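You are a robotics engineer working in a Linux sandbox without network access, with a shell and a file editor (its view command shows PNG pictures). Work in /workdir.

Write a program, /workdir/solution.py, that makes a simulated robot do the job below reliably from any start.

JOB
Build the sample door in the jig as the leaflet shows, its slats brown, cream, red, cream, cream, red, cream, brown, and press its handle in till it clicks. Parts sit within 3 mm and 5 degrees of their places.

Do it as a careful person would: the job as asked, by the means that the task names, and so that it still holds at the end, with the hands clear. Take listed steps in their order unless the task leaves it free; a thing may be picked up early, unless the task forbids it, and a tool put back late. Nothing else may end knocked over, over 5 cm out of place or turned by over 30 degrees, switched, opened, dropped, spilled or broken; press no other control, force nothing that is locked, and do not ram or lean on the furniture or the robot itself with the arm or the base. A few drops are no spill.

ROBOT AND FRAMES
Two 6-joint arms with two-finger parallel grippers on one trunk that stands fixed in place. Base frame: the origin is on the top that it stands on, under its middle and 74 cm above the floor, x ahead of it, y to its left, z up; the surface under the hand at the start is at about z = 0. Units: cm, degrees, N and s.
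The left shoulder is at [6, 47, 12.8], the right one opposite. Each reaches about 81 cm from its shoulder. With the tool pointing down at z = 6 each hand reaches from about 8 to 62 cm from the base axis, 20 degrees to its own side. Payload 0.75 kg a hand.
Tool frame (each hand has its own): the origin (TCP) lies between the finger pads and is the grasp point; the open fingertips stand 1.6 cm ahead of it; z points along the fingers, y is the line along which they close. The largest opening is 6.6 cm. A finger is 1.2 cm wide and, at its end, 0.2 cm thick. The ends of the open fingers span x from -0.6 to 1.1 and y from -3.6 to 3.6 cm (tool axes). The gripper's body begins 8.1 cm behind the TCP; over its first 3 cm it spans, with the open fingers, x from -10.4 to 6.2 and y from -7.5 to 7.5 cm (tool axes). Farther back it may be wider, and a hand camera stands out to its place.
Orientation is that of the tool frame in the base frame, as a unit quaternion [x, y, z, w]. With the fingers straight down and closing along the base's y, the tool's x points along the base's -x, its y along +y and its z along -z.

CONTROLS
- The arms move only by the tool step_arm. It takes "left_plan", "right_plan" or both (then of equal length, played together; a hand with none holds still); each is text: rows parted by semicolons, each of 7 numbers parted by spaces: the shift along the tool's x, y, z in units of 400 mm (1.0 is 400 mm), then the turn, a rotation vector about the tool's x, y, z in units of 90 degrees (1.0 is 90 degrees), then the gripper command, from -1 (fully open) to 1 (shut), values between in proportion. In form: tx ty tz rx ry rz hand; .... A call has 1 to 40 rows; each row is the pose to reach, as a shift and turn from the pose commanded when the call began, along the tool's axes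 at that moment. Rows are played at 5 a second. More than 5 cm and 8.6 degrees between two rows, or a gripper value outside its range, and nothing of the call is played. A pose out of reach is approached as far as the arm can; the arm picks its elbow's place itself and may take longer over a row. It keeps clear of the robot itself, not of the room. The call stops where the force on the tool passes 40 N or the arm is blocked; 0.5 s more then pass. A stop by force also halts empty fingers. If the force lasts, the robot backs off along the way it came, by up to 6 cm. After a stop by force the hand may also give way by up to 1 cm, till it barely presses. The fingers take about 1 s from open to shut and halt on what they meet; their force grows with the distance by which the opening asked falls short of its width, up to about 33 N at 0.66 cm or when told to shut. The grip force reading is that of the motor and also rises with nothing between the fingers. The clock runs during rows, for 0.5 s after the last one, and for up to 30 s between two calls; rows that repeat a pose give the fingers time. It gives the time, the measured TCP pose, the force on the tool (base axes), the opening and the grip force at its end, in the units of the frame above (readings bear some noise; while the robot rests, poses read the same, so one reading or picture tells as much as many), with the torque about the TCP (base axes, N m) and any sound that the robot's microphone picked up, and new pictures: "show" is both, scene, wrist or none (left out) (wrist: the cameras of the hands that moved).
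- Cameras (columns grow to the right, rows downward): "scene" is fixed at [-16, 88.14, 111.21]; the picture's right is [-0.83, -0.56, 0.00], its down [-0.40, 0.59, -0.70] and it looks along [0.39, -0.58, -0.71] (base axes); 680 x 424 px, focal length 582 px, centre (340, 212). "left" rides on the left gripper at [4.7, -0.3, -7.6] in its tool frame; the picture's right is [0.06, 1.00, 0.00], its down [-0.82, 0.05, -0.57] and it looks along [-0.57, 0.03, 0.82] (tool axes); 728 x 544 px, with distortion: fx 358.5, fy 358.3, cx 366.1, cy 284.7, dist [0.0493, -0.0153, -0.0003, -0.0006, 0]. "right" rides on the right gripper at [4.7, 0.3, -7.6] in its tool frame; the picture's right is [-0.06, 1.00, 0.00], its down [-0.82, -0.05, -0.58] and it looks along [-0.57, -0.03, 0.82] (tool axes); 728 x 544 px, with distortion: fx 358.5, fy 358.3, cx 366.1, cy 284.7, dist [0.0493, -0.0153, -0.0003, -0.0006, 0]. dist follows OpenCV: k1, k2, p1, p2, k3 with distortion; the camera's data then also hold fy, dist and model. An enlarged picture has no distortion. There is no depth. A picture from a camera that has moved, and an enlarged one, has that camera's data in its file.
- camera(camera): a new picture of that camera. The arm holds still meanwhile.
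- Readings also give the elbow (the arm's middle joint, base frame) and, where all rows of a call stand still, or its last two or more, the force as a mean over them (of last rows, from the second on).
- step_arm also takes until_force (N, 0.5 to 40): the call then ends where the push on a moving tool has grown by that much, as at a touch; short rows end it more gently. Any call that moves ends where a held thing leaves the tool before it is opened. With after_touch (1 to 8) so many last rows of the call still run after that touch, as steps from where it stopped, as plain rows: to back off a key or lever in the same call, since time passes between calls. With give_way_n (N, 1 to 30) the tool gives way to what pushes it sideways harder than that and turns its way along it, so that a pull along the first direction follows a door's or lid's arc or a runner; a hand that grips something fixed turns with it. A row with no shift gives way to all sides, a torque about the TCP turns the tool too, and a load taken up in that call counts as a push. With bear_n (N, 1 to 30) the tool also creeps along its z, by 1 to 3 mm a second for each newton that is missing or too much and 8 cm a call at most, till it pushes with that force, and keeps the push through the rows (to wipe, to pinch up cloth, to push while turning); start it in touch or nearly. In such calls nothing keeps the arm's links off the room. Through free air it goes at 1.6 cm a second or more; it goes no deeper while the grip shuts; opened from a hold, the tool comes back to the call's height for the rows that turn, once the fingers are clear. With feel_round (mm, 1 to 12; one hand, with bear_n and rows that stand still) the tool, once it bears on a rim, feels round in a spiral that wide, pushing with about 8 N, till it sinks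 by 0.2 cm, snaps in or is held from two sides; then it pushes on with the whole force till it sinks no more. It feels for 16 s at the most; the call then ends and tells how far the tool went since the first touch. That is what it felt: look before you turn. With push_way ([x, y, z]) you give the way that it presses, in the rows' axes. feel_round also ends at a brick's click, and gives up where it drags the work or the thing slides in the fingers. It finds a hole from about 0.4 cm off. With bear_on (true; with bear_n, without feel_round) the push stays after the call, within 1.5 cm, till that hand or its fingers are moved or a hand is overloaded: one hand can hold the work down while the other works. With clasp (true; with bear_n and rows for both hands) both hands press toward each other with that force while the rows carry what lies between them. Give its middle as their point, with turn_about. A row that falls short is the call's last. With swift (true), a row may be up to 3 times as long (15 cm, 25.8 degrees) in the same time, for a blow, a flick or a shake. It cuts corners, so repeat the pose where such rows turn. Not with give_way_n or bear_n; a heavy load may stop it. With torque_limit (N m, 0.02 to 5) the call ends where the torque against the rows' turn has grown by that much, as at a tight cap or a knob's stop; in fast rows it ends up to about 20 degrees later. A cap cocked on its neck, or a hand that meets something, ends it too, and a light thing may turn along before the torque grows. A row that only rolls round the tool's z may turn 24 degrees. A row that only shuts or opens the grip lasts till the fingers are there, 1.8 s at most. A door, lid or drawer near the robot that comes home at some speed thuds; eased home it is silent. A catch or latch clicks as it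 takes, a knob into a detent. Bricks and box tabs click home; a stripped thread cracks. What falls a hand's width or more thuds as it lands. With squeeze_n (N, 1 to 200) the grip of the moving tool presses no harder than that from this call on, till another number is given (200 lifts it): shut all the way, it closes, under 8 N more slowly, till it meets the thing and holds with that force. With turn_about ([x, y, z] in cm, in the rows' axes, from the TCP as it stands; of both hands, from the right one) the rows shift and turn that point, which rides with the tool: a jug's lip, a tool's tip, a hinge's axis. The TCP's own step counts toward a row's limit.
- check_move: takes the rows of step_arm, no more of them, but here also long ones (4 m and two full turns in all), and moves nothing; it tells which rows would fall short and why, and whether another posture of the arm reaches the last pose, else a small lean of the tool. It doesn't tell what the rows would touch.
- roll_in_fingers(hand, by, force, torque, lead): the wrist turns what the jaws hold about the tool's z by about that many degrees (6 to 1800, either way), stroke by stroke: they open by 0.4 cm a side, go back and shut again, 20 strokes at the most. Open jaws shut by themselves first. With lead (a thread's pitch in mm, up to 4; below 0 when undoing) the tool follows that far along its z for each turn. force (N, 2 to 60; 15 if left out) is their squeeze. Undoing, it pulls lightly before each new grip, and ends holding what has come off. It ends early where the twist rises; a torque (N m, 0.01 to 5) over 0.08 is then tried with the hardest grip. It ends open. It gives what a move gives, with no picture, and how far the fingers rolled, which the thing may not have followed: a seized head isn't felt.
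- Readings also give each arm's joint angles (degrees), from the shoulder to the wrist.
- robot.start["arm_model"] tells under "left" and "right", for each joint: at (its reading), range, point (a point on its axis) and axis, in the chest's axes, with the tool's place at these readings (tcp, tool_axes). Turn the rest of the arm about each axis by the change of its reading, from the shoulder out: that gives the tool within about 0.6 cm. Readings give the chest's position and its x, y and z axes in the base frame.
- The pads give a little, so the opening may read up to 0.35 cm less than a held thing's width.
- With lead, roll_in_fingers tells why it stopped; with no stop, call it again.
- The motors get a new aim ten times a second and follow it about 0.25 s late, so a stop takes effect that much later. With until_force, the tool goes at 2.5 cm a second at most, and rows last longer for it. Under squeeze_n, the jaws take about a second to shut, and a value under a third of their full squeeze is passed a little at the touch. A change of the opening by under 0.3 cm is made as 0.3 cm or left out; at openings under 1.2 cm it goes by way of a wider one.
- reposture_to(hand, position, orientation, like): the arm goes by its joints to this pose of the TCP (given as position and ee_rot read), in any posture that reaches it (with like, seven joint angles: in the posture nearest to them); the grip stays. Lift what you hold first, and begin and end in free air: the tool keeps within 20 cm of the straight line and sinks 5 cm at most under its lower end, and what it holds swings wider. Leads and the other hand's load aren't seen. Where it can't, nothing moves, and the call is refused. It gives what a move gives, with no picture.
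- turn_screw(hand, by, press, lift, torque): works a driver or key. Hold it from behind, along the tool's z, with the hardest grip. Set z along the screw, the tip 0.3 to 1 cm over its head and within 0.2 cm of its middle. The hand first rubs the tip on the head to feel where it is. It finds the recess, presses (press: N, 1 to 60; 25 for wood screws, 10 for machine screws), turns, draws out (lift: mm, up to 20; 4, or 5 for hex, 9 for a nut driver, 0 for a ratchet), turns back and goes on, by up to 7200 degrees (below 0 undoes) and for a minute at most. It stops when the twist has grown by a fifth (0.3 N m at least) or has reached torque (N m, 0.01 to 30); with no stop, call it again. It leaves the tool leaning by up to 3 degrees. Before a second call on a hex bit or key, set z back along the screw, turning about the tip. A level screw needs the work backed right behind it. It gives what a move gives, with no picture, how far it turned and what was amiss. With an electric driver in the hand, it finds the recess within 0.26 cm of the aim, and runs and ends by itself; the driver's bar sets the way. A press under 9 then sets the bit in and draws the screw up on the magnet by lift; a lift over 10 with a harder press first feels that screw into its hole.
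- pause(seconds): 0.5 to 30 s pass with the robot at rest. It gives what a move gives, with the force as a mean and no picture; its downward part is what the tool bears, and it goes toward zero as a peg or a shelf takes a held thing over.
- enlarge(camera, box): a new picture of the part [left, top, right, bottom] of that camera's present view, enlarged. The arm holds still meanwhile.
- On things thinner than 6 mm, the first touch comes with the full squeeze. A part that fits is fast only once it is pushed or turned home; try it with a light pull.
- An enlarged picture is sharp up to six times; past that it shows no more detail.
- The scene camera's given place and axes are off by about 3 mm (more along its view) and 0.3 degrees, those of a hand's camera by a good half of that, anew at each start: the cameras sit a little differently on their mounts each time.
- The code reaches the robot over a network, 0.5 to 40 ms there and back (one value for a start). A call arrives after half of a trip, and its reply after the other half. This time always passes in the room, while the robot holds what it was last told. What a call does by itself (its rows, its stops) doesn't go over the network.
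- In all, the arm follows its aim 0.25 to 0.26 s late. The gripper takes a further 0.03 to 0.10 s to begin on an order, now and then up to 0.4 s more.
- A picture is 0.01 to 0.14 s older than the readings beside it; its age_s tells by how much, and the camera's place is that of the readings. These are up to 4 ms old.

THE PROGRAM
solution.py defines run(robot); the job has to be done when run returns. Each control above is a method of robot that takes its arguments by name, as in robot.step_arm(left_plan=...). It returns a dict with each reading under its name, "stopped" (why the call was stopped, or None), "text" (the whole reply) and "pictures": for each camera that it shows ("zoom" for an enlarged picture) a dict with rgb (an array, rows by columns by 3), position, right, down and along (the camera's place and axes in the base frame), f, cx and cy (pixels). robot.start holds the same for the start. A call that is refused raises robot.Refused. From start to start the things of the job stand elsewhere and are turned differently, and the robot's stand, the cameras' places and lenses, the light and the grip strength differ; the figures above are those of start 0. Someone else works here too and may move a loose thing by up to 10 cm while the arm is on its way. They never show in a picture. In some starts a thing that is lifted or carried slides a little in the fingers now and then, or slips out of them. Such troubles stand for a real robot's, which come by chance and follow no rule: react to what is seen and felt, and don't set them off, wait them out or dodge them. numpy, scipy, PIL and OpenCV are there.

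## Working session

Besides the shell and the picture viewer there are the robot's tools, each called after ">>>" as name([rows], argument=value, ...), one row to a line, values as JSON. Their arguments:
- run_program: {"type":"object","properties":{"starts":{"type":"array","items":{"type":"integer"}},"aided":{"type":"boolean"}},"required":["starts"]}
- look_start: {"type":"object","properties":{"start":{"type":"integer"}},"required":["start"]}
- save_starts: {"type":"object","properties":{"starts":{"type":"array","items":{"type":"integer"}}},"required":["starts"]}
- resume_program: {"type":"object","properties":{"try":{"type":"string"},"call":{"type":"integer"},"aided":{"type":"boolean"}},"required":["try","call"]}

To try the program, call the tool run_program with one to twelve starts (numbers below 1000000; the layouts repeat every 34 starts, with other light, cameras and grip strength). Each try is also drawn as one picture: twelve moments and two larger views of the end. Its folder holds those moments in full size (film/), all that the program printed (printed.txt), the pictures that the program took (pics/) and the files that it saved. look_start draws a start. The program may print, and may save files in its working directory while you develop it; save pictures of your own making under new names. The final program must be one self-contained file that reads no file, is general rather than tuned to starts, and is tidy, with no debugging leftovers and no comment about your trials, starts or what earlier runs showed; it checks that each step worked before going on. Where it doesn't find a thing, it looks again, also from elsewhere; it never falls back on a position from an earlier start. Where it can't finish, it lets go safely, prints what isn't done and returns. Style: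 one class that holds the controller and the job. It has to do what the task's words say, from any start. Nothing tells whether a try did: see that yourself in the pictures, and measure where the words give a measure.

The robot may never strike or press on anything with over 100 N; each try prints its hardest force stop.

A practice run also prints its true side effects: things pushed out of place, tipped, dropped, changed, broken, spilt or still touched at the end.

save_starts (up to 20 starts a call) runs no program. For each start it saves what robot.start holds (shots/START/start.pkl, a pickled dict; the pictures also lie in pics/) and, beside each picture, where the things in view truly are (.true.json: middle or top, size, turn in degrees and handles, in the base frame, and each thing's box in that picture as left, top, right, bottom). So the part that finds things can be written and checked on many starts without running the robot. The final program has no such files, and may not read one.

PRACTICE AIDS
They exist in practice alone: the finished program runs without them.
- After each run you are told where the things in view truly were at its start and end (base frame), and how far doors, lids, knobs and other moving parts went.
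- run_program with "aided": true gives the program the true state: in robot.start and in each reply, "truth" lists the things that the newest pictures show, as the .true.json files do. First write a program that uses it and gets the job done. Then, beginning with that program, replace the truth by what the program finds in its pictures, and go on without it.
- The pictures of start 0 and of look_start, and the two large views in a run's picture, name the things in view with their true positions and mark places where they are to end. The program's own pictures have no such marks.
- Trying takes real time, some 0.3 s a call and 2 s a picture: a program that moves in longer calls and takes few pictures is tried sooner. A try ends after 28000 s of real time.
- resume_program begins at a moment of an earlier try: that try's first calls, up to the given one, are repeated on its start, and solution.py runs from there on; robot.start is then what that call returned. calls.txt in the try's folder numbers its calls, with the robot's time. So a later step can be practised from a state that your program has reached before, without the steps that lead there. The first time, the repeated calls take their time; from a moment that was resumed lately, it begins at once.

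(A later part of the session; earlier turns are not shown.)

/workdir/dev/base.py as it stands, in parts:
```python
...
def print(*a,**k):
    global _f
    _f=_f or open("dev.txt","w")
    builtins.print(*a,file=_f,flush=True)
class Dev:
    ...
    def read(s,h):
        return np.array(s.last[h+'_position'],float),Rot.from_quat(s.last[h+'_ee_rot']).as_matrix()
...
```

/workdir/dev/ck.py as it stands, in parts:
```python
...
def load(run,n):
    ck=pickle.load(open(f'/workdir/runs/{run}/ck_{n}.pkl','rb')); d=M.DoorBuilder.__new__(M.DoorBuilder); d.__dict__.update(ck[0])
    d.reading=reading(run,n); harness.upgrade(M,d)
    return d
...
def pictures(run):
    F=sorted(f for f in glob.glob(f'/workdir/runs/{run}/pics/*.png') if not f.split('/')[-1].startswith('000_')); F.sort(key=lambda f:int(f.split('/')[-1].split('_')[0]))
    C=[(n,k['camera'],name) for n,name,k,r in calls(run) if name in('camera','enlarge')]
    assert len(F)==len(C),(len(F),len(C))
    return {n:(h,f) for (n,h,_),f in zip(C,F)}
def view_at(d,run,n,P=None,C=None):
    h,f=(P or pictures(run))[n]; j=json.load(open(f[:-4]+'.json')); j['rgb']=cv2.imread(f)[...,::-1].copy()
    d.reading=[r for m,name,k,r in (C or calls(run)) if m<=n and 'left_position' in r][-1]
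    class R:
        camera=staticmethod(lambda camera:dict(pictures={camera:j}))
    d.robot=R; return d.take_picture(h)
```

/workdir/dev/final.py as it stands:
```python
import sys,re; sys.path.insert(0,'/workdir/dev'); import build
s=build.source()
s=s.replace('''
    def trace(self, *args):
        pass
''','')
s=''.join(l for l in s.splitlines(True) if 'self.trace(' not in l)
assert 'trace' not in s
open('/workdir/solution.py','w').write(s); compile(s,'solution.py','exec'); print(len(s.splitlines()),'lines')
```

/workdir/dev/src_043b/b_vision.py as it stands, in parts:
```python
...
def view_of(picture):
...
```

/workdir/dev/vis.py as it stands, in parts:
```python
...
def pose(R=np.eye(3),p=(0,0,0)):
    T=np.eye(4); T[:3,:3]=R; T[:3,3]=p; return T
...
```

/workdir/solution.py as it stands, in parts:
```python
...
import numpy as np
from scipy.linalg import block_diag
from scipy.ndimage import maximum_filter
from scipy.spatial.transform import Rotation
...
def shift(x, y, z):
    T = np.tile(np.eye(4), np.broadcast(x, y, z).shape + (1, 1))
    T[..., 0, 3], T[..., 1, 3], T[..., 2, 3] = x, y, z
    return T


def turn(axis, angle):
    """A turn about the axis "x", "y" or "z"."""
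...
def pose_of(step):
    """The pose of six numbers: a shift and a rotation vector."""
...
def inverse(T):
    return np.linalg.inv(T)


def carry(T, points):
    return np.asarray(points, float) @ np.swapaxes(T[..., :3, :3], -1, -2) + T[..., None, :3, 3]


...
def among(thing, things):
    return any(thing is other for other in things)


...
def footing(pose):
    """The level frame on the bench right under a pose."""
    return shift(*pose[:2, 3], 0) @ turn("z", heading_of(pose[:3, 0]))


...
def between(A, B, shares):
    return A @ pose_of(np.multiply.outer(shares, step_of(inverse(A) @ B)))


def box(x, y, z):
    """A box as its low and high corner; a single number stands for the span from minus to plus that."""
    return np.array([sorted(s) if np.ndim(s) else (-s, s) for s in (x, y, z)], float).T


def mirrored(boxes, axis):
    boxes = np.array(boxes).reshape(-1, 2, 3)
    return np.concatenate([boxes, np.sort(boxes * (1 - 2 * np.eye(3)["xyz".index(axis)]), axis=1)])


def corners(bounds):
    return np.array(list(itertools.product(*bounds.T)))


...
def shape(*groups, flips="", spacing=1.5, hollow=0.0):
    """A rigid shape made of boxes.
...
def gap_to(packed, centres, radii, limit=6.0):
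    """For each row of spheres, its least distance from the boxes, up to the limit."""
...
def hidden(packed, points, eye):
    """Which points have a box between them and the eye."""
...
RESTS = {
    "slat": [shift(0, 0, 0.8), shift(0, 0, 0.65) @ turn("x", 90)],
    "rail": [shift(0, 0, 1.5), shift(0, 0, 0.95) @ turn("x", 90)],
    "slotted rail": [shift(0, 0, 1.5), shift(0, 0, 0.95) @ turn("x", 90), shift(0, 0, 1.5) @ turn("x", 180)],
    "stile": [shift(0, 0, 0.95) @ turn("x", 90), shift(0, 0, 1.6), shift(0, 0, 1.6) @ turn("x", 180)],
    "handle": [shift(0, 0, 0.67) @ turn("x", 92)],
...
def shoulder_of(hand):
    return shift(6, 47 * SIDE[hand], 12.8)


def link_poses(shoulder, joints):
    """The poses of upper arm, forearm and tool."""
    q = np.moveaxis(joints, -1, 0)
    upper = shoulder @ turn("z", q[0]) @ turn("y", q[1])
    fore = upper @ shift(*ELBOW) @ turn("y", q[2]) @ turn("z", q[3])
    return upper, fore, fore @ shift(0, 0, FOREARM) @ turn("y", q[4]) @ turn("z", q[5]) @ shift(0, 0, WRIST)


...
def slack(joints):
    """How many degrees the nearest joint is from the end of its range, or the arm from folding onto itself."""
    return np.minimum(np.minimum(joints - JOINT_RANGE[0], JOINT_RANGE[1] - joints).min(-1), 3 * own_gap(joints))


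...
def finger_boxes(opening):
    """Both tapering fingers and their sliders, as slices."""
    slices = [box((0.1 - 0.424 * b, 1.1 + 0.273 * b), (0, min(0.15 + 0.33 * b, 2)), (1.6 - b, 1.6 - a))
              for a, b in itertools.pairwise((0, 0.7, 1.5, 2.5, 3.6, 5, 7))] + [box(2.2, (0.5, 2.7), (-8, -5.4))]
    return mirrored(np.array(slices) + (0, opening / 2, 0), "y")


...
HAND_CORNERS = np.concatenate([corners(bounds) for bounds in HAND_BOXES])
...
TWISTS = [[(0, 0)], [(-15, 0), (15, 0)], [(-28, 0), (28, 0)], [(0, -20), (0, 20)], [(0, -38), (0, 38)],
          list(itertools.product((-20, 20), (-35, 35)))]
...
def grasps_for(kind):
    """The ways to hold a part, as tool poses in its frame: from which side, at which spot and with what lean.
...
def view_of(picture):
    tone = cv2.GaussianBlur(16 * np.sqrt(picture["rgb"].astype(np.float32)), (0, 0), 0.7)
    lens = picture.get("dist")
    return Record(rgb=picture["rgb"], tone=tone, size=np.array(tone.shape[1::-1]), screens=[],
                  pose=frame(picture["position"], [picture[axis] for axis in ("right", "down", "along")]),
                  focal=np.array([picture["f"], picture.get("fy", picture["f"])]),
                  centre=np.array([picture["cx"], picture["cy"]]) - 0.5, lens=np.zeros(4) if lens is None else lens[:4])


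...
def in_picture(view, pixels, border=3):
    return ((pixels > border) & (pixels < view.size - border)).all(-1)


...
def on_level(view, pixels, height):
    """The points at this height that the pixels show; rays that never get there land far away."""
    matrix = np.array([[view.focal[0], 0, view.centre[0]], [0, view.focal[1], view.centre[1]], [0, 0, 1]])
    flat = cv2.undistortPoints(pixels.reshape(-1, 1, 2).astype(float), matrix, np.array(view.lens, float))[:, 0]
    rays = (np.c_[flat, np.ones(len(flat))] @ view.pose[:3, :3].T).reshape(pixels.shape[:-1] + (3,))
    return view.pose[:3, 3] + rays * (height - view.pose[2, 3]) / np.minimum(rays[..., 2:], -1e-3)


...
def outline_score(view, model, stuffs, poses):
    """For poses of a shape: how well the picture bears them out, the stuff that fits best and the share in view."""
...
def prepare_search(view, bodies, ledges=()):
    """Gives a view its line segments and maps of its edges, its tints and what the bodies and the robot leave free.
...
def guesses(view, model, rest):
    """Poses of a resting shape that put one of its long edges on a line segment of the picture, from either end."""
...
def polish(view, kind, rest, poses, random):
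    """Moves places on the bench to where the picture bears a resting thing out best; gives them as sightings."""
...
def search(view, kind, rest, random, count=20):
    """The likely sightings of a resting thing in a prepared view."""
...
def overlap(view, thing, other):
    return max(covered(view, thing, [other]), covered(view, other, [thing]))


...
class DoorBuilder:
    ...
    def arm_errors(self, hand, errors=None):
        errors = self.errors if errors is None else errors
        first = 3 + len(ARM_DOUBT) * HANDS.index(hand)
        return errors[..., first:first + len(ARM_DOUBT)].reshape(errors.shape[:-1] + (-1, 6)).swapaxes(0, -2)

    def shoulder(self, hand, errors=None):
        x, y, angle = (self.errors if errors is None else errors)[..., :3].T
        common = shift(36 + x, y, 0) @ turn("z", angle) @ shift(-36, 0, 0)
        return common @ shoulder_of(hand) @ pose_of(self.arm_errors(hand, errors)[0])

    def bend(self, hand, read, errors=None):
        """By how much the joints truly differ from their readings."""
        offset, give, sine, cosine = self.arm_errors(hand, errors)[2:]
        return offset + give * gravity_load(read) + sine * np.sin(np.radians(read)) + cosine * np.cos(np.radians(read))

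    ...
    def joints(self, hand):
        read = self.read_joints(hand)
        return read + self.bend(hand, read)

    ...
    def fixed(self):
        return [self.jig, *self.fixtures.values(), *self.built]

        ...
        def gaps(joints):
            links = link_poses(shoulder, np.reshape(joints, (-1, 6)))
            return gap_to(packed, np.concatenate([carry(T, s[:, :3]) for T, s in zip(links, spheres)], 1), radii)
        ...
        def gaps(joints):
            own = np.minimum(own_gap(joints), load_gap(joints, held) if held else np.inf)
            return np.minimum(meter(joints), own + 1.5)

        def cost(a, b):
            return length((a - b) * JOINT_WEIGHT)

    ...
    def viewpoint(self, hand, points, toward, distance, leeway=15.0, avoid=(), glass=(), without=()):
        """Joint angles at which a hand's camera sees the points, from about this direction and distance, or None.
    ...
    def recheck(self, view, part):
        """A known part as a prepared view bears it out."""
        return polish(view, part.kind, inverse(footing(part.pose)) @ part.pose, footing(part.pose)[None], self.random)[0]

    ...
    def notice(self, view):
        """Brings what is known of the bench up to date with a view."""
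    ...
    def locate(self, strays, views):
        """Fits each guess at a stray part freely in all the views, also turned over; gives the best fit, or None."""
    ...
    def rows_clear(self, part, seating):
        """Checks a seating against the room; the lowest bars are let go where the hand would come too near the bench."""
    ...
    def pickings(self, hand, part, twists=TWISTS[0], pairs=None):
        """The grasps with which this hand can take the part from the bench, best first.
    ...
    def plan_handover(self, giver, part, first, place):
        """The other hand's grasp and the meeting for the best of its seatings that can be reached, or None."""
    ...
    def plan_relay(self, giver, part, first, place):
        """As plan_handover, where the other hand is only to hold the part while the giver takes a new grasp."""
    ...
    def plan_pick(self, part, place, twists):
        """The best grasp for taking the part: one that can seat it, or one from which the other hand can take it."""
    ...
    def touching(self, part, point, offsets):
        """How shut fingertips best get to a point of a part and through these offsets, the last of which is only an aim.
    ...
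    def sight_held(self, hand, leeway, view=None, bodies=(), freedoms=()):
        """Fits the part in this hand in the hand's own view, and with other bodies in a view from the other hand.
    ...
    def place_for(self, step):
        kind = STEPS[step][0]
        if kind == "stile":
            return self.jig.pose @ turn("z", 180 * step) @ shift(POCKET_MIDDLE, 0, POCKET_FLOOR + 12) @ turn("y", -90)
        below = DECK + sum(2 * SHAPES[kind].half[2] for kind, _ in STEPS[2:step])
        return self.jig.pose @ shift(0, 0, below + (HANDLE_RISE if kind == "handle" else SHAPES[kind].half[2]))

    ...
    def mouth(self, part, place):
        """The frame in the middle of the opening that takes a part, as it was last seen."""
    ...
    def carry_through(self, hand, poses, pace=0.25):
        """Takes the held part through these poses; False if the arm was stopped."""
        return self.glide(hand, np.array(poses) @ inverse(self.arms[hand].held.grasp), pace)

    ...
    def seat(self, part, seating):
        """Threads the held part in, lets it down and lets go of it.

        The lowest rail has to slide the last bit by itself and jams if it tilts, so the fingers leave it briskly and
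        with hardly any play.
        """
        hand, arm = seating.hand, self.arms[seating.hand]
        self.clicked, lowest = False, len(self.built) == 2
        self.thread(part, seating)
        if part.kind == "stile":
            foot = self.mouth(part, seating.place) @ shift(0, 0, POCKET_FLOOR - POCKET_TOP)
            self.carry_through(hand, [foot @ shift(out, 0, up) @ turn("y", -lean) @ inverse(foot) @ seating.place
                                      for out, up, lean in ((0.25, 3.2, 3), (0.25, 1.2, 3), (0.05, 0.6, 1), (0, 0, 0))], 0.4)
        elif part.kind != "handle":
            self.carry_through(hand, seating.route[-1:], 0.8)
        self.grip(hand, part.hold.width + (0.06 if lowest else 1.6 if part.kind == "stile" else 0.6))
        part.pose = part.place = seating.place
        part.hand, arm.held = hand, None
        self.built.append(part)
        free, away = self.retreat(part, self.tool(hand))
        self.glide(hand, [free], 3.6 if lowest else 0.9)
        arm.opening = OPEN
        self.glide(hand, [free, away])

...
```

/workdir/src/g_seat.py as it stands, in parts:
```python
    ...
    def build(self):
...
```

```bash
cd /workdir; for f in runs/029_start65 runs/029_start67; do grep -A40 Traceback $f/dev.txt | tail -n 8 | cut -c1-160; done; cat > dev/lint.py <<'E'
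import ast,sys,re,collections
src=open('/workdir/solution.py').read(); T=ast.parse(src)
# unused locals / args
for f in ast.walk(T):
    if isinstance(f,ast.FunctionDef):
        st={n.id for n in ast.walk(f) if isinstance(n,ast.Name) and isinstance(n.ctx,ast.Store)}|{a.arg for a in f.args.args}
        ld={n.id for n in ast.walk(f) if isinstance(n,ast.Name) and isinstance(n.ctx,ast.Load)}|{n.target.id for n in ast.walk(f) if isinstance(n,ast.AugAssign) and isinstance(n.target,ast.Name)}
        u=st-ld-{'_','self'}
        if u: print('unused in',f.name,u)
loads=collections.Counter([n.id for n in ast.walk(T) if isinstance(n,ast.Name) and isinstance(n.ctx,ast.Load)]+[n.attr for n in ast.walk(T) if isinstance(n,ast.Attribute) and isinstance(n.ctx,ast.Load)])
top=[n.id for s in T.body if isinstance(s,ast.Assign) for n in ast.walk(s) if isinstance(n,ast.Name) and isinstance(n.ctx,ast.Store)]+[f.name for f in ast.walk(T) if isinstance(f,(ast.FunctionDef,ast.ClassDef))]+[a.asname or a.name for s in T.body if isinstance(s,(ast.Import,ast.ImportFrom)) for a in s.names]
print('never used:',[n for n in top if not loads[n]])
attrs={n.attr for n in ast.walk(T) if isinstance(n,ast.Attribute) and isinstance(n.ctx,ast.Store)}|{k.arg for c in ast.walk(T) if isinstance(c,ast.Call) and getattr(c.func,'id','')=='Record' for k in c.keywords if k.arg}
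al={n.attr for n in ast.walk(T) if isinstance(n,ast.Attribute) and isinstance(n.ctx,ast.Load)}
print('attributes never read:',attrs-al)
import builtins
defined=set(top)|set(dir(builtins))
for f in [s for s in T.body if isinstance(s,ast.FunctionDef)]+[m for s in T.body if isinstance(s,ast.ClassDef) for m in s.body if isinstance(m,ast.FunctionDef)]:
    loc={n.id for n in ast.walk(f) if isinstance(n,ast.Name) and isinstance(n.ctx,ast.Store)}|{a.arg for n in ast.walk(f) if isinstance(n,ast.arguments) for a in n.args+[x for x in(n.vararg,n.kwarg) if x]+n.kwonlyargs}|{n.name for n in ast.walk(f) if isinstance(n,(ast.FunctionDef,ast.ExceptHandler))}
    u={n.id for n in ast.walk(f) if isinstance(n,ast.Name) and isinstance(n.ctx,ast.Load)}-loc-defined
    if u: print('undefined in',f.name,u)
print('long lines',sum(len(l)>120 for l in src.splitlines()))
E
python dev/lint.py; awk 'length>120{print FILENAME":"FNR":"$0}' src/*.py | grep -v trace
```

```text
    ends = on_level(view, view.segments, centre[2])
  File "door.py", line 576, in on_level
    flat = cv2.undistortPoints(pixels.reshape(-1, 1, 2).astype(float), matrix, np.array(view.lens, float))[:, 0]
           ~~~~~~~~~~~~~~~~~~~^^^^^^^^^^^^^^^^^^^^^^^^^^^^^^^^^^^^^^^^^^^^^^^^^^^^^^^^^^^^^^^^^^^^^^^^^^^^
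cv2.error: OpenCV(4.12.0) /io/opencv/modules/calib3d/src/undistort.dispatch.cpp:347: error: (-215:Assertion failed) CV_IS_MAT(_src) && CV_IS_MAT(_dst) && (_src-


end 2199.0 1900
    ends = on_level(view, view.segments, centre[2])
  File "door.py", line 576, in on_level
    flat = cv2.undistortPoints(pixels.reshape(-1, 1, 2).astype(float), matrix, np.array(view.lens, float))[:, 0]
           ~~~~~~~~~~~~~~~~~~~^^^^^^^^^^^^^^^^^^^^^^^^^^^^^^^^^^^^^^^^^^^^^^^^^^^^^^^^^^^^^^^^^^^^^^^^^^^^
cv2.error: OpenCV(4.12.0) /io/opencv/modules/calib3d/src/undistort.dispatch.cpp:347: error: (-215:Assertion failed) CV_IS_MAT(_src) && CV_IS_MAT(_dst) && (_src-


end 1296.9 1249
never used: ['__init__', 'block_diag']
attributes never read: {'rgb'}
long lines 48
src/a_geometry.py:227:    "stand": shape(mirrored(box(5, (0.25, 1.8), (0, 1.15)), "y"), mirrored(box((3.1, 5), 1.8, (0, 1.15)), "x"), flips="z"),
src/a_geometry.py:262:    "rail": Record(corner=(8, 0.3), depth=0.5, sights=np.vstack([corners(b) for b in mirrored(box((7, 11), 1.2, 1.5), "x")]),
src/a_geometry.py:269:                           (-0.5, 0.1, -0.45, 7, 0), (0.35, 0, -0.45, 7, 0), (0.35, 0, -0.55, 0, 0), (-0.05, 0, -0.75, 0, 0)]),
src/a_geometry.py:287:    (0.6, 3.4, 1.4, 0.3), (0, 4.4, -3, 2.4), (0, 6.1, -8.5, 2.1), (5, 0, -8.5, 1.6), (-9.4, 0, -11.7, 2.6), (0, 0, -18, 4))])
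src/a_geometry.py:288:BASE_BOXES = np.array([box(10.5, 10.5, (0, 3)), box((-19, 8.5), 4.5, (0, 8)), box(4.5, 8.5, (0, 8)), box(6.5, 6.5, (0, 8)),
src/a_geometry.py:290:FURNITURE = np.concatenate([[box((-30, 6), 6, (0, 6)), box((-40, 4), 4.5, (0, 110))], mirrored(BASE_BOXES + (6, 47, 0), "y")])
src/a_geometry.py:391:    return (carry(tools, HAND_CORNERS)[..., 2].min(-1) > 1.2) & (carry(tools, corners(finger_boxes(0)[0]))[..., 2].min(-1) > -0.15)
src/b_vision.py:93:        offset, tilt = np.meshgrid(*[np.arange(-n, n + 1) for n in np.minimum([3 * spread, 3 * swing], reach).astype(int)])
src/b_vision.py:239:    """Whether a close view shows a narrow stripe, the slot, in the top of a rail in this pose; None if it doesn't tell."""
src/b_vision.py:258:    centres, halves, outs = (carry(poses, points)[which, site] for points in (middle, middle + half, middle + 0.3 * out))
src/b_vision.py:319:                run = on_level(view, segments[:, 1], start[2] + np.minimum(share, 1)[:, None] * (stop[2] - start[2])) - first
src/c_control.py:276:        rows, here = [], link_poses(self.shoulder(hand), self.arms[hand].goal + self.bend(hand, self.arms[hand].goal))[2]
src/c_control.py:372:        The boxes in avoid are kept clear of and looked past; those in glass and the things in without are only kept clear of.
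src/c_control.py:390:        seen = in_picture(lens, pixels[chosen], 15) & ~hidden(fingers, local.reshape(-1, 3), np.zeros(3)).reshape(local.shape[:2])
src/d_survey.py:18:        """Looks over the middle of the bench till the jig shows, then from many sides to learn how the arms truly stand."""
src/d_survey.py:47:        self.jig.pose = shoulder_of(hand) @ pose_of(self.arm_errors(hand)[0]) @ inverse(self.shoulder(hand)) @ self.jig.pose
src/d_survey.py:80:        return polish(view, part.kind, inverse(footing(part.pose)) @ part.pose, footing(part.pose)[None], self.random)[0]
src/d_survey.py:91:        sightings, kept = [sighting for kind in sorted(kinds) for sighting in search(view, kind, RESTS[kind][0], self.random)], []
src/d_survey.py:113:        known, missing, found = [part for part in self.loose if self.recheck(view, part).score > 0.6], self.missing(), []
src/d_survey.py:147:                scores, _, shares = np.hstack([outline_score(view, stray.shape, [stray.stuff], pose[None]) for view in views])
src/d_survey.py:151:                    fits.append(Record(merit=stray.found + 2 * score, stray=stray, poses=[pose, *(view.pose for view in views)]))
src/d_survey.py:166:        """Makes sure of a stray part, and of how it lies, from both its sides; strays are the guesses from a first view."""
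src/d_survey.py:180:            self.loose = [part for part in self.loose if min(overlap(other, stray, part) for other in views) < 0.5] + [stray]
src/d_survey.py:189:            strays = [stray for stray in strays if not among(stray, rivals) and (stray.kind, stray.stuff) in self.missing()]
src/e_grasp.py:11:        """Two poses by which the hand leaves a seated part; from a bar it goes square to the door, which keeps it level."""
src/e_grasp.py:19:        """For the grasps with which this hand can seat the part: cost, grasp and the place as the part is then turned."""
src/e_grasp.py:20:        poses, margins, found = np.array([grasp.pose for grasp in grasps]), np.array([grasp.margin for grasp in grasps]), []
src/e_grasp.py:39:        """Checks a seating against the room; the lowest bars are let go where the hand would come too near the bench."""
src/e_grasp.py:47:        while count and (meter(leaving[:, count - 1]).min() < 0.35 + margin or slack(leaving[:, count - 1]).min() < 5 * margin - 1):
src/e_grasp.py:53:        seating.route, seating.joints, seating.cost = seating.route[:count], seating.joints[:count], seating.cost + fall / 1.5
src/e_grasp.py:64:        With a twist, the hand leans across the part or stands askew to it, and the part turns to suit the closing fingers.
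src/e_grasp.py:83:            if skews[k] and gap_to(packed, carry(between(part.pose, part.pose @ twisted[k], (0.5, 1)), body[:, :3]), body[:, 3]).min() < 0:
src/e_grasp.py:131:                    if self.hands_fit(first, seating.grasp) > 0.6 + 0.3 * first.margin and self.rows_clear(part, seating))
src/e_grasp.py:141:        grasps = (grasp for grasp in sorted(grasps_for(part.kind), key=lambda grasp: abs(grasp.lean) + 5 * abs(grasp.spot))
src/e_grasp.py:178:        """How shut fingertips best get to a point of a part and through these offsets, the last of which is only an aim.
src/e_grasp.py:182:        across, along, twist = np.array(list(itertools.product(range(-80, 81, 10), range(-60, 61, 10), range(0, 360, 90)))).T
src/e_grasp.py:192:            options += itertools.islice(((cost[k], hand, tools[k], joints[:-1, k]) for k in chosen[np.argsort(cost[chosen])]
src/f_take.py:71:        """Draws a part to where it can be grasped, with shut fingers laid over its far edge; False if there is no such way."""
src/f_take.py:107:        """Raises shut fingertips from where they bore on a part; they part on the way, so that nothing clings to them."""
src/f_take.py:127:        """Picks up a part of this kind and stuff or, where the fingers can't get at one, a part that is in their way."""
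src/f_take.py:129:            return sorted((part for part in self.loose if (part.kind, part.stuff) == (kind, stuff)), key=lambda p: -p.rank)
src/f_take.py:154:        """Picks up a part that lies in the door's way or that the door would put out of reach; False if there is none."""
src/f_take.py:183:            seen = Record(shape=part.shape, pose=tool @ pads @ turn("y", pivot) @ inverse(pads) @ part.in_hand @ shift(slide, 0, 0))
src/g_seat.py:50:        joints = self.viewpoint(watcher, points, toward, distance, avoid=avoid, glass=swept, without=self.built + [self.jig])
src/g_seat.py:92:            return (self.mouth(part, seating.place) @ shift(along, across, up) @ shift(*way.corner, 0) @ turn("y", pitch)
src/g_seat.py:122:                                      for out, up, lean in ((0.25, 3.2, 3), (0.25, 1.2, 3), (0.05, 0.6, 1), (0, 0, 0))], 0.4)
src/g_seat.py:216:        """Fits the door and its jig in these views; gives how far each stile's top is off its place, in the jig's axes."""
src/g_seat.py:254:        """Measures how upright the stiles stand, since the jig leaves them and the bars some play, and sets them right."""
```

```bash
cd /workdir; cp -r src dev/src_050; cat dev/build.py; python - <<'E'
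import glob
def sub(a,b):
    hits=[f for f in sorted(glob.glob('src/*.py')) if a in open(f).read()]
    assert len(hits)==1 and open(hits[0]).read().count(a)==1,(a,hits)
    s=open(hits[0]).read(); open(hits[0],'w').write(s.replace(a,b))
sub('from scipy.linalg import block_diag\n','')
sub('Record(rgb=picture["rgb"], tone=tone,','Record(tone=tone,')
sub('''mirrored(box((3.1, 5), 1.8, (0, 1.15)), "x"), flips="z"),''','''mirrored(box((3.1, 5), 1.8, (0, 1.15)), "x"),
                   flips="z"),''')
sub('''    "rail": Record(corner=(8, 0.3), depth=0.5, sights=np.vstack([corners(b) for b in mirrored(box((7, 11), 1.2, 1.5), "x")]),
                   window=box(11, 1.5, (-2, 4)),
''','''    "rail": Record(corner=(8, 0.3), depth=0.5, window=box(11, 1.5, (-2, 4)),
                   sights=np.vstack([corners(end) for end in mirrored(box((7, 11), 1.2, 1.5), "x")]),
''')
sub('''(0.35, 0, -0.55, 0, 0), (-0.05, 0, -0.75, 0, 0)]),''','''(0.35, 0, -0.55, 0, 0),
                           (-0.05, 0, -0.75, 0, 0)]),''')
sub('''    (0.6, 3.4, 1.4, 0.3), (0, 4.4, -3, 2.4), (0, 6.1, -8.5, 2.1), (5, 0, -8.5, 1.6), (-9.4, 0, -11.7, 2.6), (0, 0, -18, 4))])''',
'''    (0.6, 3.4, 1.4, 0.3), (0, 4.4, -3, 2.4), (0, 6.1, -8.5, 2.1), (5, 0, -8.5, 1.6), (-9.4, 0, -11.7, 2.6),
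    (0, 0, -18, 4))])''')
sub('''box(4.5, 8.5, (0, 8)), box(6.5, 6.5, (0, 8)),
                       box(5, 5, (0, 17))])''','''box(4.5, 8.5, (0, 8)),
                       box(6.5, 6.5, (0, 8)), box(5, 5, (0, 17))])''')
sub('''box((-40, 4), 4.5, (0, 110))], mirrored(''','''box((-40, 4), 4.5, (0, 110))],
                            mirrored(''')
sub('''    return (carry(tools, HAND_CORNERS)[..., 2].min(-1) > 1.2) & (carry(tools, corners(finger_boxes(0)[0]))[..., 2].min(-1) > -0.15)''',
'''    body, tips = (carry(tools, points)[..., 2].min(-1) for points in (HAND_CORNERS, corners(finger_boxes(0)[0])))
    return (body > 1.2) & (tips > -0.15)''')
sub('''        offset, tilt = np.meshgrid(*[np.arange(-n, n + 1) for n in np.minimum([3 * spread, 3 * swing], reach).astype(int)])''',
'''        limits = np.minimum([3 * spread, 3 * swing], reach).astype(int)
        offset, tilt = np.meshgrid(*[np.arange(-limit, limit + 1) for limit in limits])''')
sub('''"""Whether a close view shows a narrow stripe, the slot, in the top of a rail in this pose; None if it doesn't tell."""''',
'''"""Whether a close view shows the slot, a narrow stripe, in the top of a rail; None if it doesn't tell."""''')
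sub('''    centres, halves, outs = (carry(poses, points)[which, site] for points in (middle, middle + half, middle + 0.3 * out))''',
'''    centres, halves, outs = (carry(poses, middle + step)[which, site] for step in (0, half, 0.3 * out))''')
sub('''                run = on_level(view, segments[:, 1], start[2] + np.minimum(share, 1)[:, None] * (stop[2] - start[2])) - first''',
'''                height = start[2] + np.minimum(share, 1)[:, None] * (stop[2] - start[2])
                run = on_level(view, segments[:, 1], height) - first''')
sub('''        rows, here = [], link_poses(self.shoulder(hand), self.arms[hand].goal + self.bend(hand, self.arms[hand].goal))[2]''',
'''        rows, goal = [], self.arms[hand].goal
        here = link_poses(self.shoulder(hand), goal + self.bend(hand, goal))[2]''')
sub('''        The boxes in avoid are kept clear of and looked past; those in glass and the things in without are only kept clear of.''',
'''        The boxes in avoid are kept clear of and looked past; those in glass and the things in without are only
        kept clear of.''')
sub('''        seen = in_picture(lens, pixels[chosen], 15) & ~hidden(fingers, local.reshape(-1, 3), np.zeros(3)).reshape(local.shape[:2])''',
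'''        behind_fingers = hidden(fingers, local.reshape(-1, 3), np.zeros(3)).reshape(local.shape[:2])
        seen = in_picture(lens, pixels[chosen], 15) & ~behind_fingers''')
sub('''"""Looks over the middle of the bench till the jig shows, then from many sides to learn how the arms truly stand."""''',
'''"""Looks over the bench till the jig shows, then at it from many sides to learn how the arms truly stand."""''')
sub('''        self.jig.pose = shoulder_of(hand) @ pose_of(self.arm_errors(hand)[0]) @ inverse(self.shoulder(hand)) @ self.jig.pose
        self.errors[:3] = 0''','''        from_shoulder = inverse(self.shoulder(hand)) @ self.jig.pose
        self.errors[:3] = 0
        self.jig.pose = self.shoulder(hand) @ from_shoulder''')
sub('''        return polish(view, part.kind, inverse(footing(part.pose)) @ part.pose, footing(part.pose)[None], self.random)[0]''',
'''        foot = footing(part.pose)
        return polish(view, part.kind, inverse(foot) @ part.pose, foot[None], self.random)[0]''')
sub('''        sightings, kept = [sighting for kind in sorted(kinds) for sighting in search(view, kind, RESTS[kind][0], self.random)], []
''','''        sightings = [sighting for kind in sorted(kinds) for sighting in search(view, kind, RESTS[kind][0], self.random)]
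        kept = []
''')
sub('''        known, missing, found = [part for part in self.loose if self.recheck(view, part).score > 0.6], self.missing(), []
''','''        known = [part for part in self.loose if self.recheck(view, part).score > 0.6]
        missing, found = self.missing(), []
''')
sub('''                scores, _, shares = np.hstack([outline_score(view, stray.shape, [stray.stuff], pose[None]) for view in views])
''','''                ratings = [outline_score(view, stray.shape, [stray.stuff], pose[None]) for view in views]
                scores, _, shares = np.hstack(ratings)
''')
sub('''stray=stray, poses=[pose, *(view.pose for view in views)]))''','''stray=stray,
                                       poses=[pose, *(view.pose for view in views)]))''')
sub('''"""Makes sure of a stray part, and of how it lies, from both its sides; strays are the guesses from a first view."""''',
'''"""Makes sure of a stray part, and of how it lies, from both its sides; strays are a first view's guesses."""''')
sub('''            self.loose = [part for part in self.loose if min(overlap(other, stray, part) for other in views) < 0.5] + [stray]''',
'''            self.loose = [part for part in self.loose if min(overlap(other, stray, part) for other in views) < 0.5]
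            self.loose.append(stray)''')
sub('''            strays = [stray for stray in strays if not among(stray, rivals) and (stray.kind, stray.stuff) in self.missing()]''',
'''            missing = self.missing()
            strays = [stray for stray in strays if not among(stray, rivals) and (stray.kind, stray.stuff) in missing]''')
sub('''"""Two poses by which the hand leaves a seated part; from a bar it goes square to the door, which keeps it level."""''',
'''"""Two poses by which the hand leaves a seated part; going square to the door keeps a bar level."""''')
sub('''"""For the grasps with which this hand can seat the part: cost, grasp and the place as the part is then turned."""''',
'''"""The ways in which this hand can seat the part with these grasps, best first."""''')
sub('''        poses, margins, found = np.array([grasp.pose for grasp in grasps]), np.array([grasp.margin for grasp in grasps]), []
''','''        poses, margins = np.array([grasp.pose for grasp in grasps]), np.array([grasp.margin for grasp in grasps])
        found = []
''')
sub('''"""Checks a seating against the room; the lowest bars are let go where the hand would come too near the bench."""''',
'''"""Checks a seating against the room; the lowest bars are let go before the hand comes too near the bench."""''')
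sub('''< 0.35 + margin or slack(leaving[:, count - 1]).min() < 5 * margin - 1):''','''< 0.35 + margin
                         or slack(leaving[:, count - 1]).min() < 5 * margin - 1):''')
sub('''        seating.route, seating.joints, seating.cost = seating.route[:count], seating.joints[:count], seating.cost + fall / 1.5''',
'''        seating.route, seating.joints = seating.route[:count], seating.joints[:count]
        seating.cost += fall / 1.5''')
sub('''With a twist, the hand leans across the part or stands askew to it, and the part turns to suit the closing fingers.''',
'''With a twist, the hand leans across the part or stands askew to it, and the closing fingers turn the part.''')
sub('''            if skews[k] and gap_to(packed, carry(between(part.pose, part.pose @ twisted[k], (0.5, 1)), body[:, :3]), body[:, 3]).min() < 0:
                continue
''','''            if skews[k]:
                sweep = between(part.pose, part.pose @ twisted[k], (0.5, 1))
                if gap_to(packed, carry(sweep, body[:, :3]), body[:, 3]).min() < 0:
                    continue
''')
sub('''> 0.6 + 0.3 * first.margin and self.rows_clear(part, seating))''','''> 0.6 + 0.3 * first.margin
                    and self.rows_clear(part, seating))''')
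sub('''        grasps = (grasp for grasp in sorted(grasps_for(part.kind), key=lambda grasp: abs(grasp.lean) + 5 * abs(grasp.spot))
''','''        plainest = sorted(grasps_for(part.kind), key=lambda grasp: abs(grasp.lean) + 5 * abs(grasp.spot))
        grasps = (grasp for grasp in plainest
''')
sub('''"""How shut fingertips best get to a point of a part and through these offsets, the last of which is only an aim.''',
'''"""How shut fingertips best get to a point of a part and through these offsets; the last is only an aim.''')
sub('''        across, along, twist = np.array(list(itertools.product(range(-80, 81, 10), range(-60, 61, 10), range(0, 360, 90)))).T''',
'''        across, along, twist = np.mgrid[-80:81:10, -60:61:10, 0:360:90].reshape(3, -1)''')
sub('''            options += itertools.islice(((cost[k], hand, tools[k], joints[:-1, k]) for k in chosen[np.argsort(cost[chosen])]
                                         if gaps(joints[:-1, k]).min() > 0.4), 1)''',
'''            clear = (k for k in chosen[np.argsort(cost[chosen])] if gaps(joints[:-1, k]).min() > 0.4)
            options += [(cost[k], hand, tools[k], joints[:-1, k]) for k in itertools.islice(clear, 1)]''')
sub('''"""Draws a part to where it can be grasped, with shut fingers laid over its far edge; False if there is no such way."""''',
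'''"""Draws a part to where it can be grasped, with shut fingers over its far edge; False if there is no way."""''')
sub('''"""Raises shut fingertips from where they bore on a part; they part on the way, so that nothing clings to them."""''',
'''"""Raises shut fingertips from a part and opens them a little on the way, so that nothing clings to them."""''')
sub('''"""Picks up a part of this kind and stuff or, where the fingers can't get at one, a part that is in their way."""''',
'''"""Picks up a part of this kind and stuff or, where the fingers can't get at one, a part in their way."""''')
sub('''            return sorted((part for part in self.loose if (part.kind, part.stuff) == (kind, stuff)), key=lambda p: -p.rank)''',
'''            parts = [part for part in self.loose if (part.kind, part.stuff) == (kind, stuff)]
            return sorted(parts, key=lambda part: -part.rank)''')
sub('''"""Picks up a part that lies in the door's way or that the door would put out of reach; False if there is none."""''',
'''"""Picks up a part that lies in the door's way or that the door would put out of reach; False if none does."""''')
sub('''            seen = Record(shape=part.shape, pose=tool @ pads @ turn("y", pivot) @ inverse(pads) @ part.in_hand @ shift(slide, 0, 0))
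''','''            slipped = pads @ turn("y", pivot) @ inverse(pads) @ part.in_hand @ shift(slide, 0, 0)
            seen = Record(shape=part.shape, pose=tool @ slipped)
''')
sub('''avoid=avoid, glass=swept, without=self.built + [self.jig])''','''avoid=avoid, glass=swept,
                                without=self.built + [self.jig])''')
sub('''            return (self.mouth(part, seating.place) @ shift(along, across, up) @ shift(*way.corner, 0) @ turn("y", pitch)
                    @ turn("x", -roll) @ shift(*-np.array(way.corner), 0) @ foot)''',
'''            return (self.mouth(part, seating.place) @ shift(along, across, up) @ shift(*way.corner, 0)
                    @ turn("y", pitch) @ turn("x", -roll) @ shift(*-np.array(way.corner), 0) @ foot)''')
sub('''            self.carry_through(hand, [foot @ shift(out, 0, up) @ turn("y", -lean) @ inverse(foot) @ seating.place
                                      for out, up, lean in ((0.25, 3.2, 3), (0.25, 1.2, 3), (0.05, 0.6, 1), (0, 0, 0))], 0.4)''',
'''            out, up, lean = np.transpose([(0.25, 3.2, 3), (0.25, 1.2, 3), (0.05, 0.6, 1), (0, 0, 0)])
            self.carry_through(hand, foot @ shift(out, 0, up) @ turn("y", -lean) @ inverse(foot) @ seating.place, 0.4)''')
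sub('''"""Fits the door and its jig in these views; gives how far each stile's top is off its place, in the jig's axes."""''',
'''"""Fits the door and its jig in these views; gives how far each stile's top is off, in the jig's axes."""''')
sub('''"""Measures how upright the stiles stand, since the jig leaves them and the bars some play, and sets them right."""''',
'''"""Measures how upright the stiles stand, since the jig leaves them some play, and sets them right."""''')
E
python dev/final.py; python dev/lint.py; awk 'length>120' solution.py
```

```text
import glob,sys,types
def source(): return ''.join(open(f).read() for f in sorted(glob.glob('/workdir/src/*.py')))
def load(text=None):
    M=types.ModuleType('door'); sys.modules['door']=M; text=text or source()
    import linecache; linecache.cache['door.py']=(len(text),None,text.splitlines(True),'door.py')
    exec(compile(text,'door.py','exec'),M.__dict__); return M
2291 lines
never used: ['__init__']
attributes never read: set()
long lines 0
```

```bash
cd /workdir; python - <<'E'
s=open('dev/build.py').read()
s=s.replace("M.__dict__); return M","M.__dict__); plain=M.view_of\n    def view_of(p): v=plain(p); v.rgb=p['rgb']; return v\n    M.view_of=view_of; return M")
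open('dev/build.py','w').write(s)
E
ls runs/050_start111 | grep -v ck_; head -c 1500 runs/050_start111/calls.txt; echo; cat runs/050_start111/pics/$(ls runs/050_start111/pics | grep json | sed -n 5p) | head -c 700; df -h /workdir | tail -1; du -sh runs
```

```text
calls.pkl
calls.txt
dev.txt
film
film.png
fits
pics
printed.txt
solution.py
1 0.8 s reposture_to
2 5.2 s step_arm
3 5.2 s camera
4 9.6 s step_arm
5 9.6 s camera
6 10.5 s reposture_to
7 13.1 s step_arm
8 15.4 s step_arm
9 15.4 s camera
10 18.8 s step_arm
11 18.8 s camera
12 22.9 s step_arm
13 22.9 s camera
14 27.8 s step_arm
15 27.8 s camera
16 32.2 s step_arm
17 32.2 s camera
18 34.6 s step_arm
19 34.6 s camera
20 38.5 s step_arm
21 38.5 s camera
22 43.8 s step_arm
23 46.1 s step_arm
24 46.1 s camera
25 50.6 s step_arm
26 53.9 s step_arm
27 53.9 s camera
28 57.5 s step_arm
29 57.6 s camera
30 61.2 s step_arm
31 61.2 s camera
32 64.4 s step_arm
33 64.4 s camera
34 69.7 s step_arm
35 69.7 s camera
36 73.9 s step_arm
37 73.9 s camera
38 78.7 s step_arm
39 78.7 s camera
40 81.8 s step_arm
41 81.8 s camera
42 84.6 s step_arm
43 84.6 s camera
44 87.9 s step_arm
45 87.9 s camera
46 90.8 s step_arm
47 90.8 s camera
48 95.1 s step_arm
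49 95.1 s camera
50 98.9 s step_arm
51 98.9 s camera
52 101.8 s step_arm
53 101.8 s camera
54 105.9 s step_arm
55 106.0 s camera
56 109.2 s step_arm
57 109.2 s camera
58 115.7 s step_arm
59 116.4 s step_arm
60 116.4 s camera
61 124.1 s step_arm
62 124.8 s step_arm
63 124.8 s enlarge
64 126.3 s step_arm
65 126.4 s enlarge
66 127.7 s step_arm
67 128.8 s step_arm
68 129.6 s step_arm
69 131.5 s step_arm
70 131.5 s camera
71 135.7 s step_arm
72 140.5 s step_arm
73 142.8 s step_arm
74 142.8 s enlarge
75 142.9 s camera
76 144.7 s step_arm
77 145.4 s step_arm
78 145.5 s enlarge
79 145.5 s camera
80 150.2 s step_arm
81 150.2 s enlarge
82
{"position": [48.86, 37.07, 20.72], "right": [-0.5893, -0.5571, 0.5851], "down": [-0.5506, 0.8069, 0.2138], "along": [-0.5912, -0.1962, -0.7823], "f": 358.5, "cx": 366.1, "cy": 284.7, "fy": 358.3, "dist": [0.0493, -0.0153, -0.0003, -0.0006, 0], "model": "radial", "age_s": 0.109}/dev/vda        252G   17G   65G  21% /
16G	runs
```

```bash
cd /workdir/dev; cat > /tmp/same.py <<'E'
import sys,glob,pickle; sys.path.insert(0,'/workdir/dev')
import build
if sys.argv[1]=='old':
    build.source=lambda: ''.join(open(f).read() for f in sorted(glob.glob('/workdir/dev/src_050/*.py')))
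from ck import *
out=[]
d=load('043_start111',533); part=[p for p in d.loose if p.kind=='slat'][0]; place=d.place_for(11)
for tw in M.TWISTS:
    P=d.pickings('left',part,tw); out.append([len(P)]+[round(p.cost,4) for p in P[:3]])
p=d.plan_pick(part,place,M.TWISTS[0]); out.append([p.hand,p.grasp.spot,p.grasp.lean])
r=d.plan_handover(p.hand,part,p.grasp,place); out.append(r[1].give.round(3).tolist())
r=d.plan_relay(p.hand,part,p.grasp,place); out.append(r and r[1].give.round(3).tolist())
b=d.built[-1]; t=d.touching(b,b.pose[:3,3]+(0,0,.8),np.outer([3.5,1,0,-2.5],(0,0,1))); out.append([t[0],t[1].round(3).tolist()])
d=load('043_start111',549); P=pictures('043_start111'); n=min(k for k in P if k>549); v=view_at(d,'043_start111',n,P)
S=d.strays(v); out.append([(s.kind,round(s.rank,4),s.pose[:3,3].round(3).tolist()) for s in S[:3]])
V=[v]+[view_at(d,'043_start111',k,P) for k in sorted(P) if k>n][:2]
for o in V[1:]: M.prepare_search(o,d.fixed(),M.LEDGES)
s=d.locate(S[:3],V); out.append(s and s.pose.round(3).tolist())
d.notice(v); out.append([(p.kind,round(p.rank,3)) for p in d.loose])
out.append(d.viewpoint('right',M.carry(d.jig.pose,M.corners(M.box(12,2,6))),(-1,-.5,1),28).round(3).tolist())
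d=load('043_start111',564); P=pictures('043_start111'); view_at(d,'043_start111',567,P); out.append(d.sight_held('left',1.0).round(3).tolist())
print(out)
E
python /tmp/same.py old > /tmp/o.txt; python /tmp/same.py new > /tmp/n.txt; cmp /tmp/o.txt /tmp/n.txt && echo SAME; cut -c1-900 /tmp/n.txt; cd ..; python dev/final.py; cp solution.py dev/solution_051.py; cp -r src dev/src_051
```

```text
SAME
[[144, np.float64(1.5734), np.float64(1.5811), np.float64(1.5821)], [262, np.float64(3.42), np.float64(3.4337), np.float64(3.4433)], [157, np.float64(5.2725), np.float64(5.288), np.float64(5.3039)], [279, np.float64(4.0787), np.float64(4.0846), np.float64(4.0873)], [220, np.float64(6.3334), np.float64(6.3385), np.float64(6.3407)], [465, np.float64(8.3829), np.float64(8.3921), np.float64(8.4004)], ['left', 5, 0], [-71.697, 35.386, 76.322, 153.347, 38.753, -26.341], [-62.702, 32.097, 61.01, -46.353, 60.253, -38.771], ['right', [[0.985, 0.067, 0.16, 40.345], [0.008, -0.939, 0.343, -5.258], [0.174, -0.337, -0.925, 21.576], [0.0, 0.0, 0.0, 1.0]]], [('slat', np.float64(1.3819), [30.837, 23.185, 0.8]), ('slat', np.float64(1.3748), [30.854, 23.166, 0.8]), ('slat', np.float64(1.3734), [30.817, 23.18, 0.8])], [[-0.049, 0.999, 0.0, 30.743], [-0.999, -0.049, 0.0, 23.039], [0.0, 0.0, 1.0, 0.8], [0.0,
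2291 lines
```

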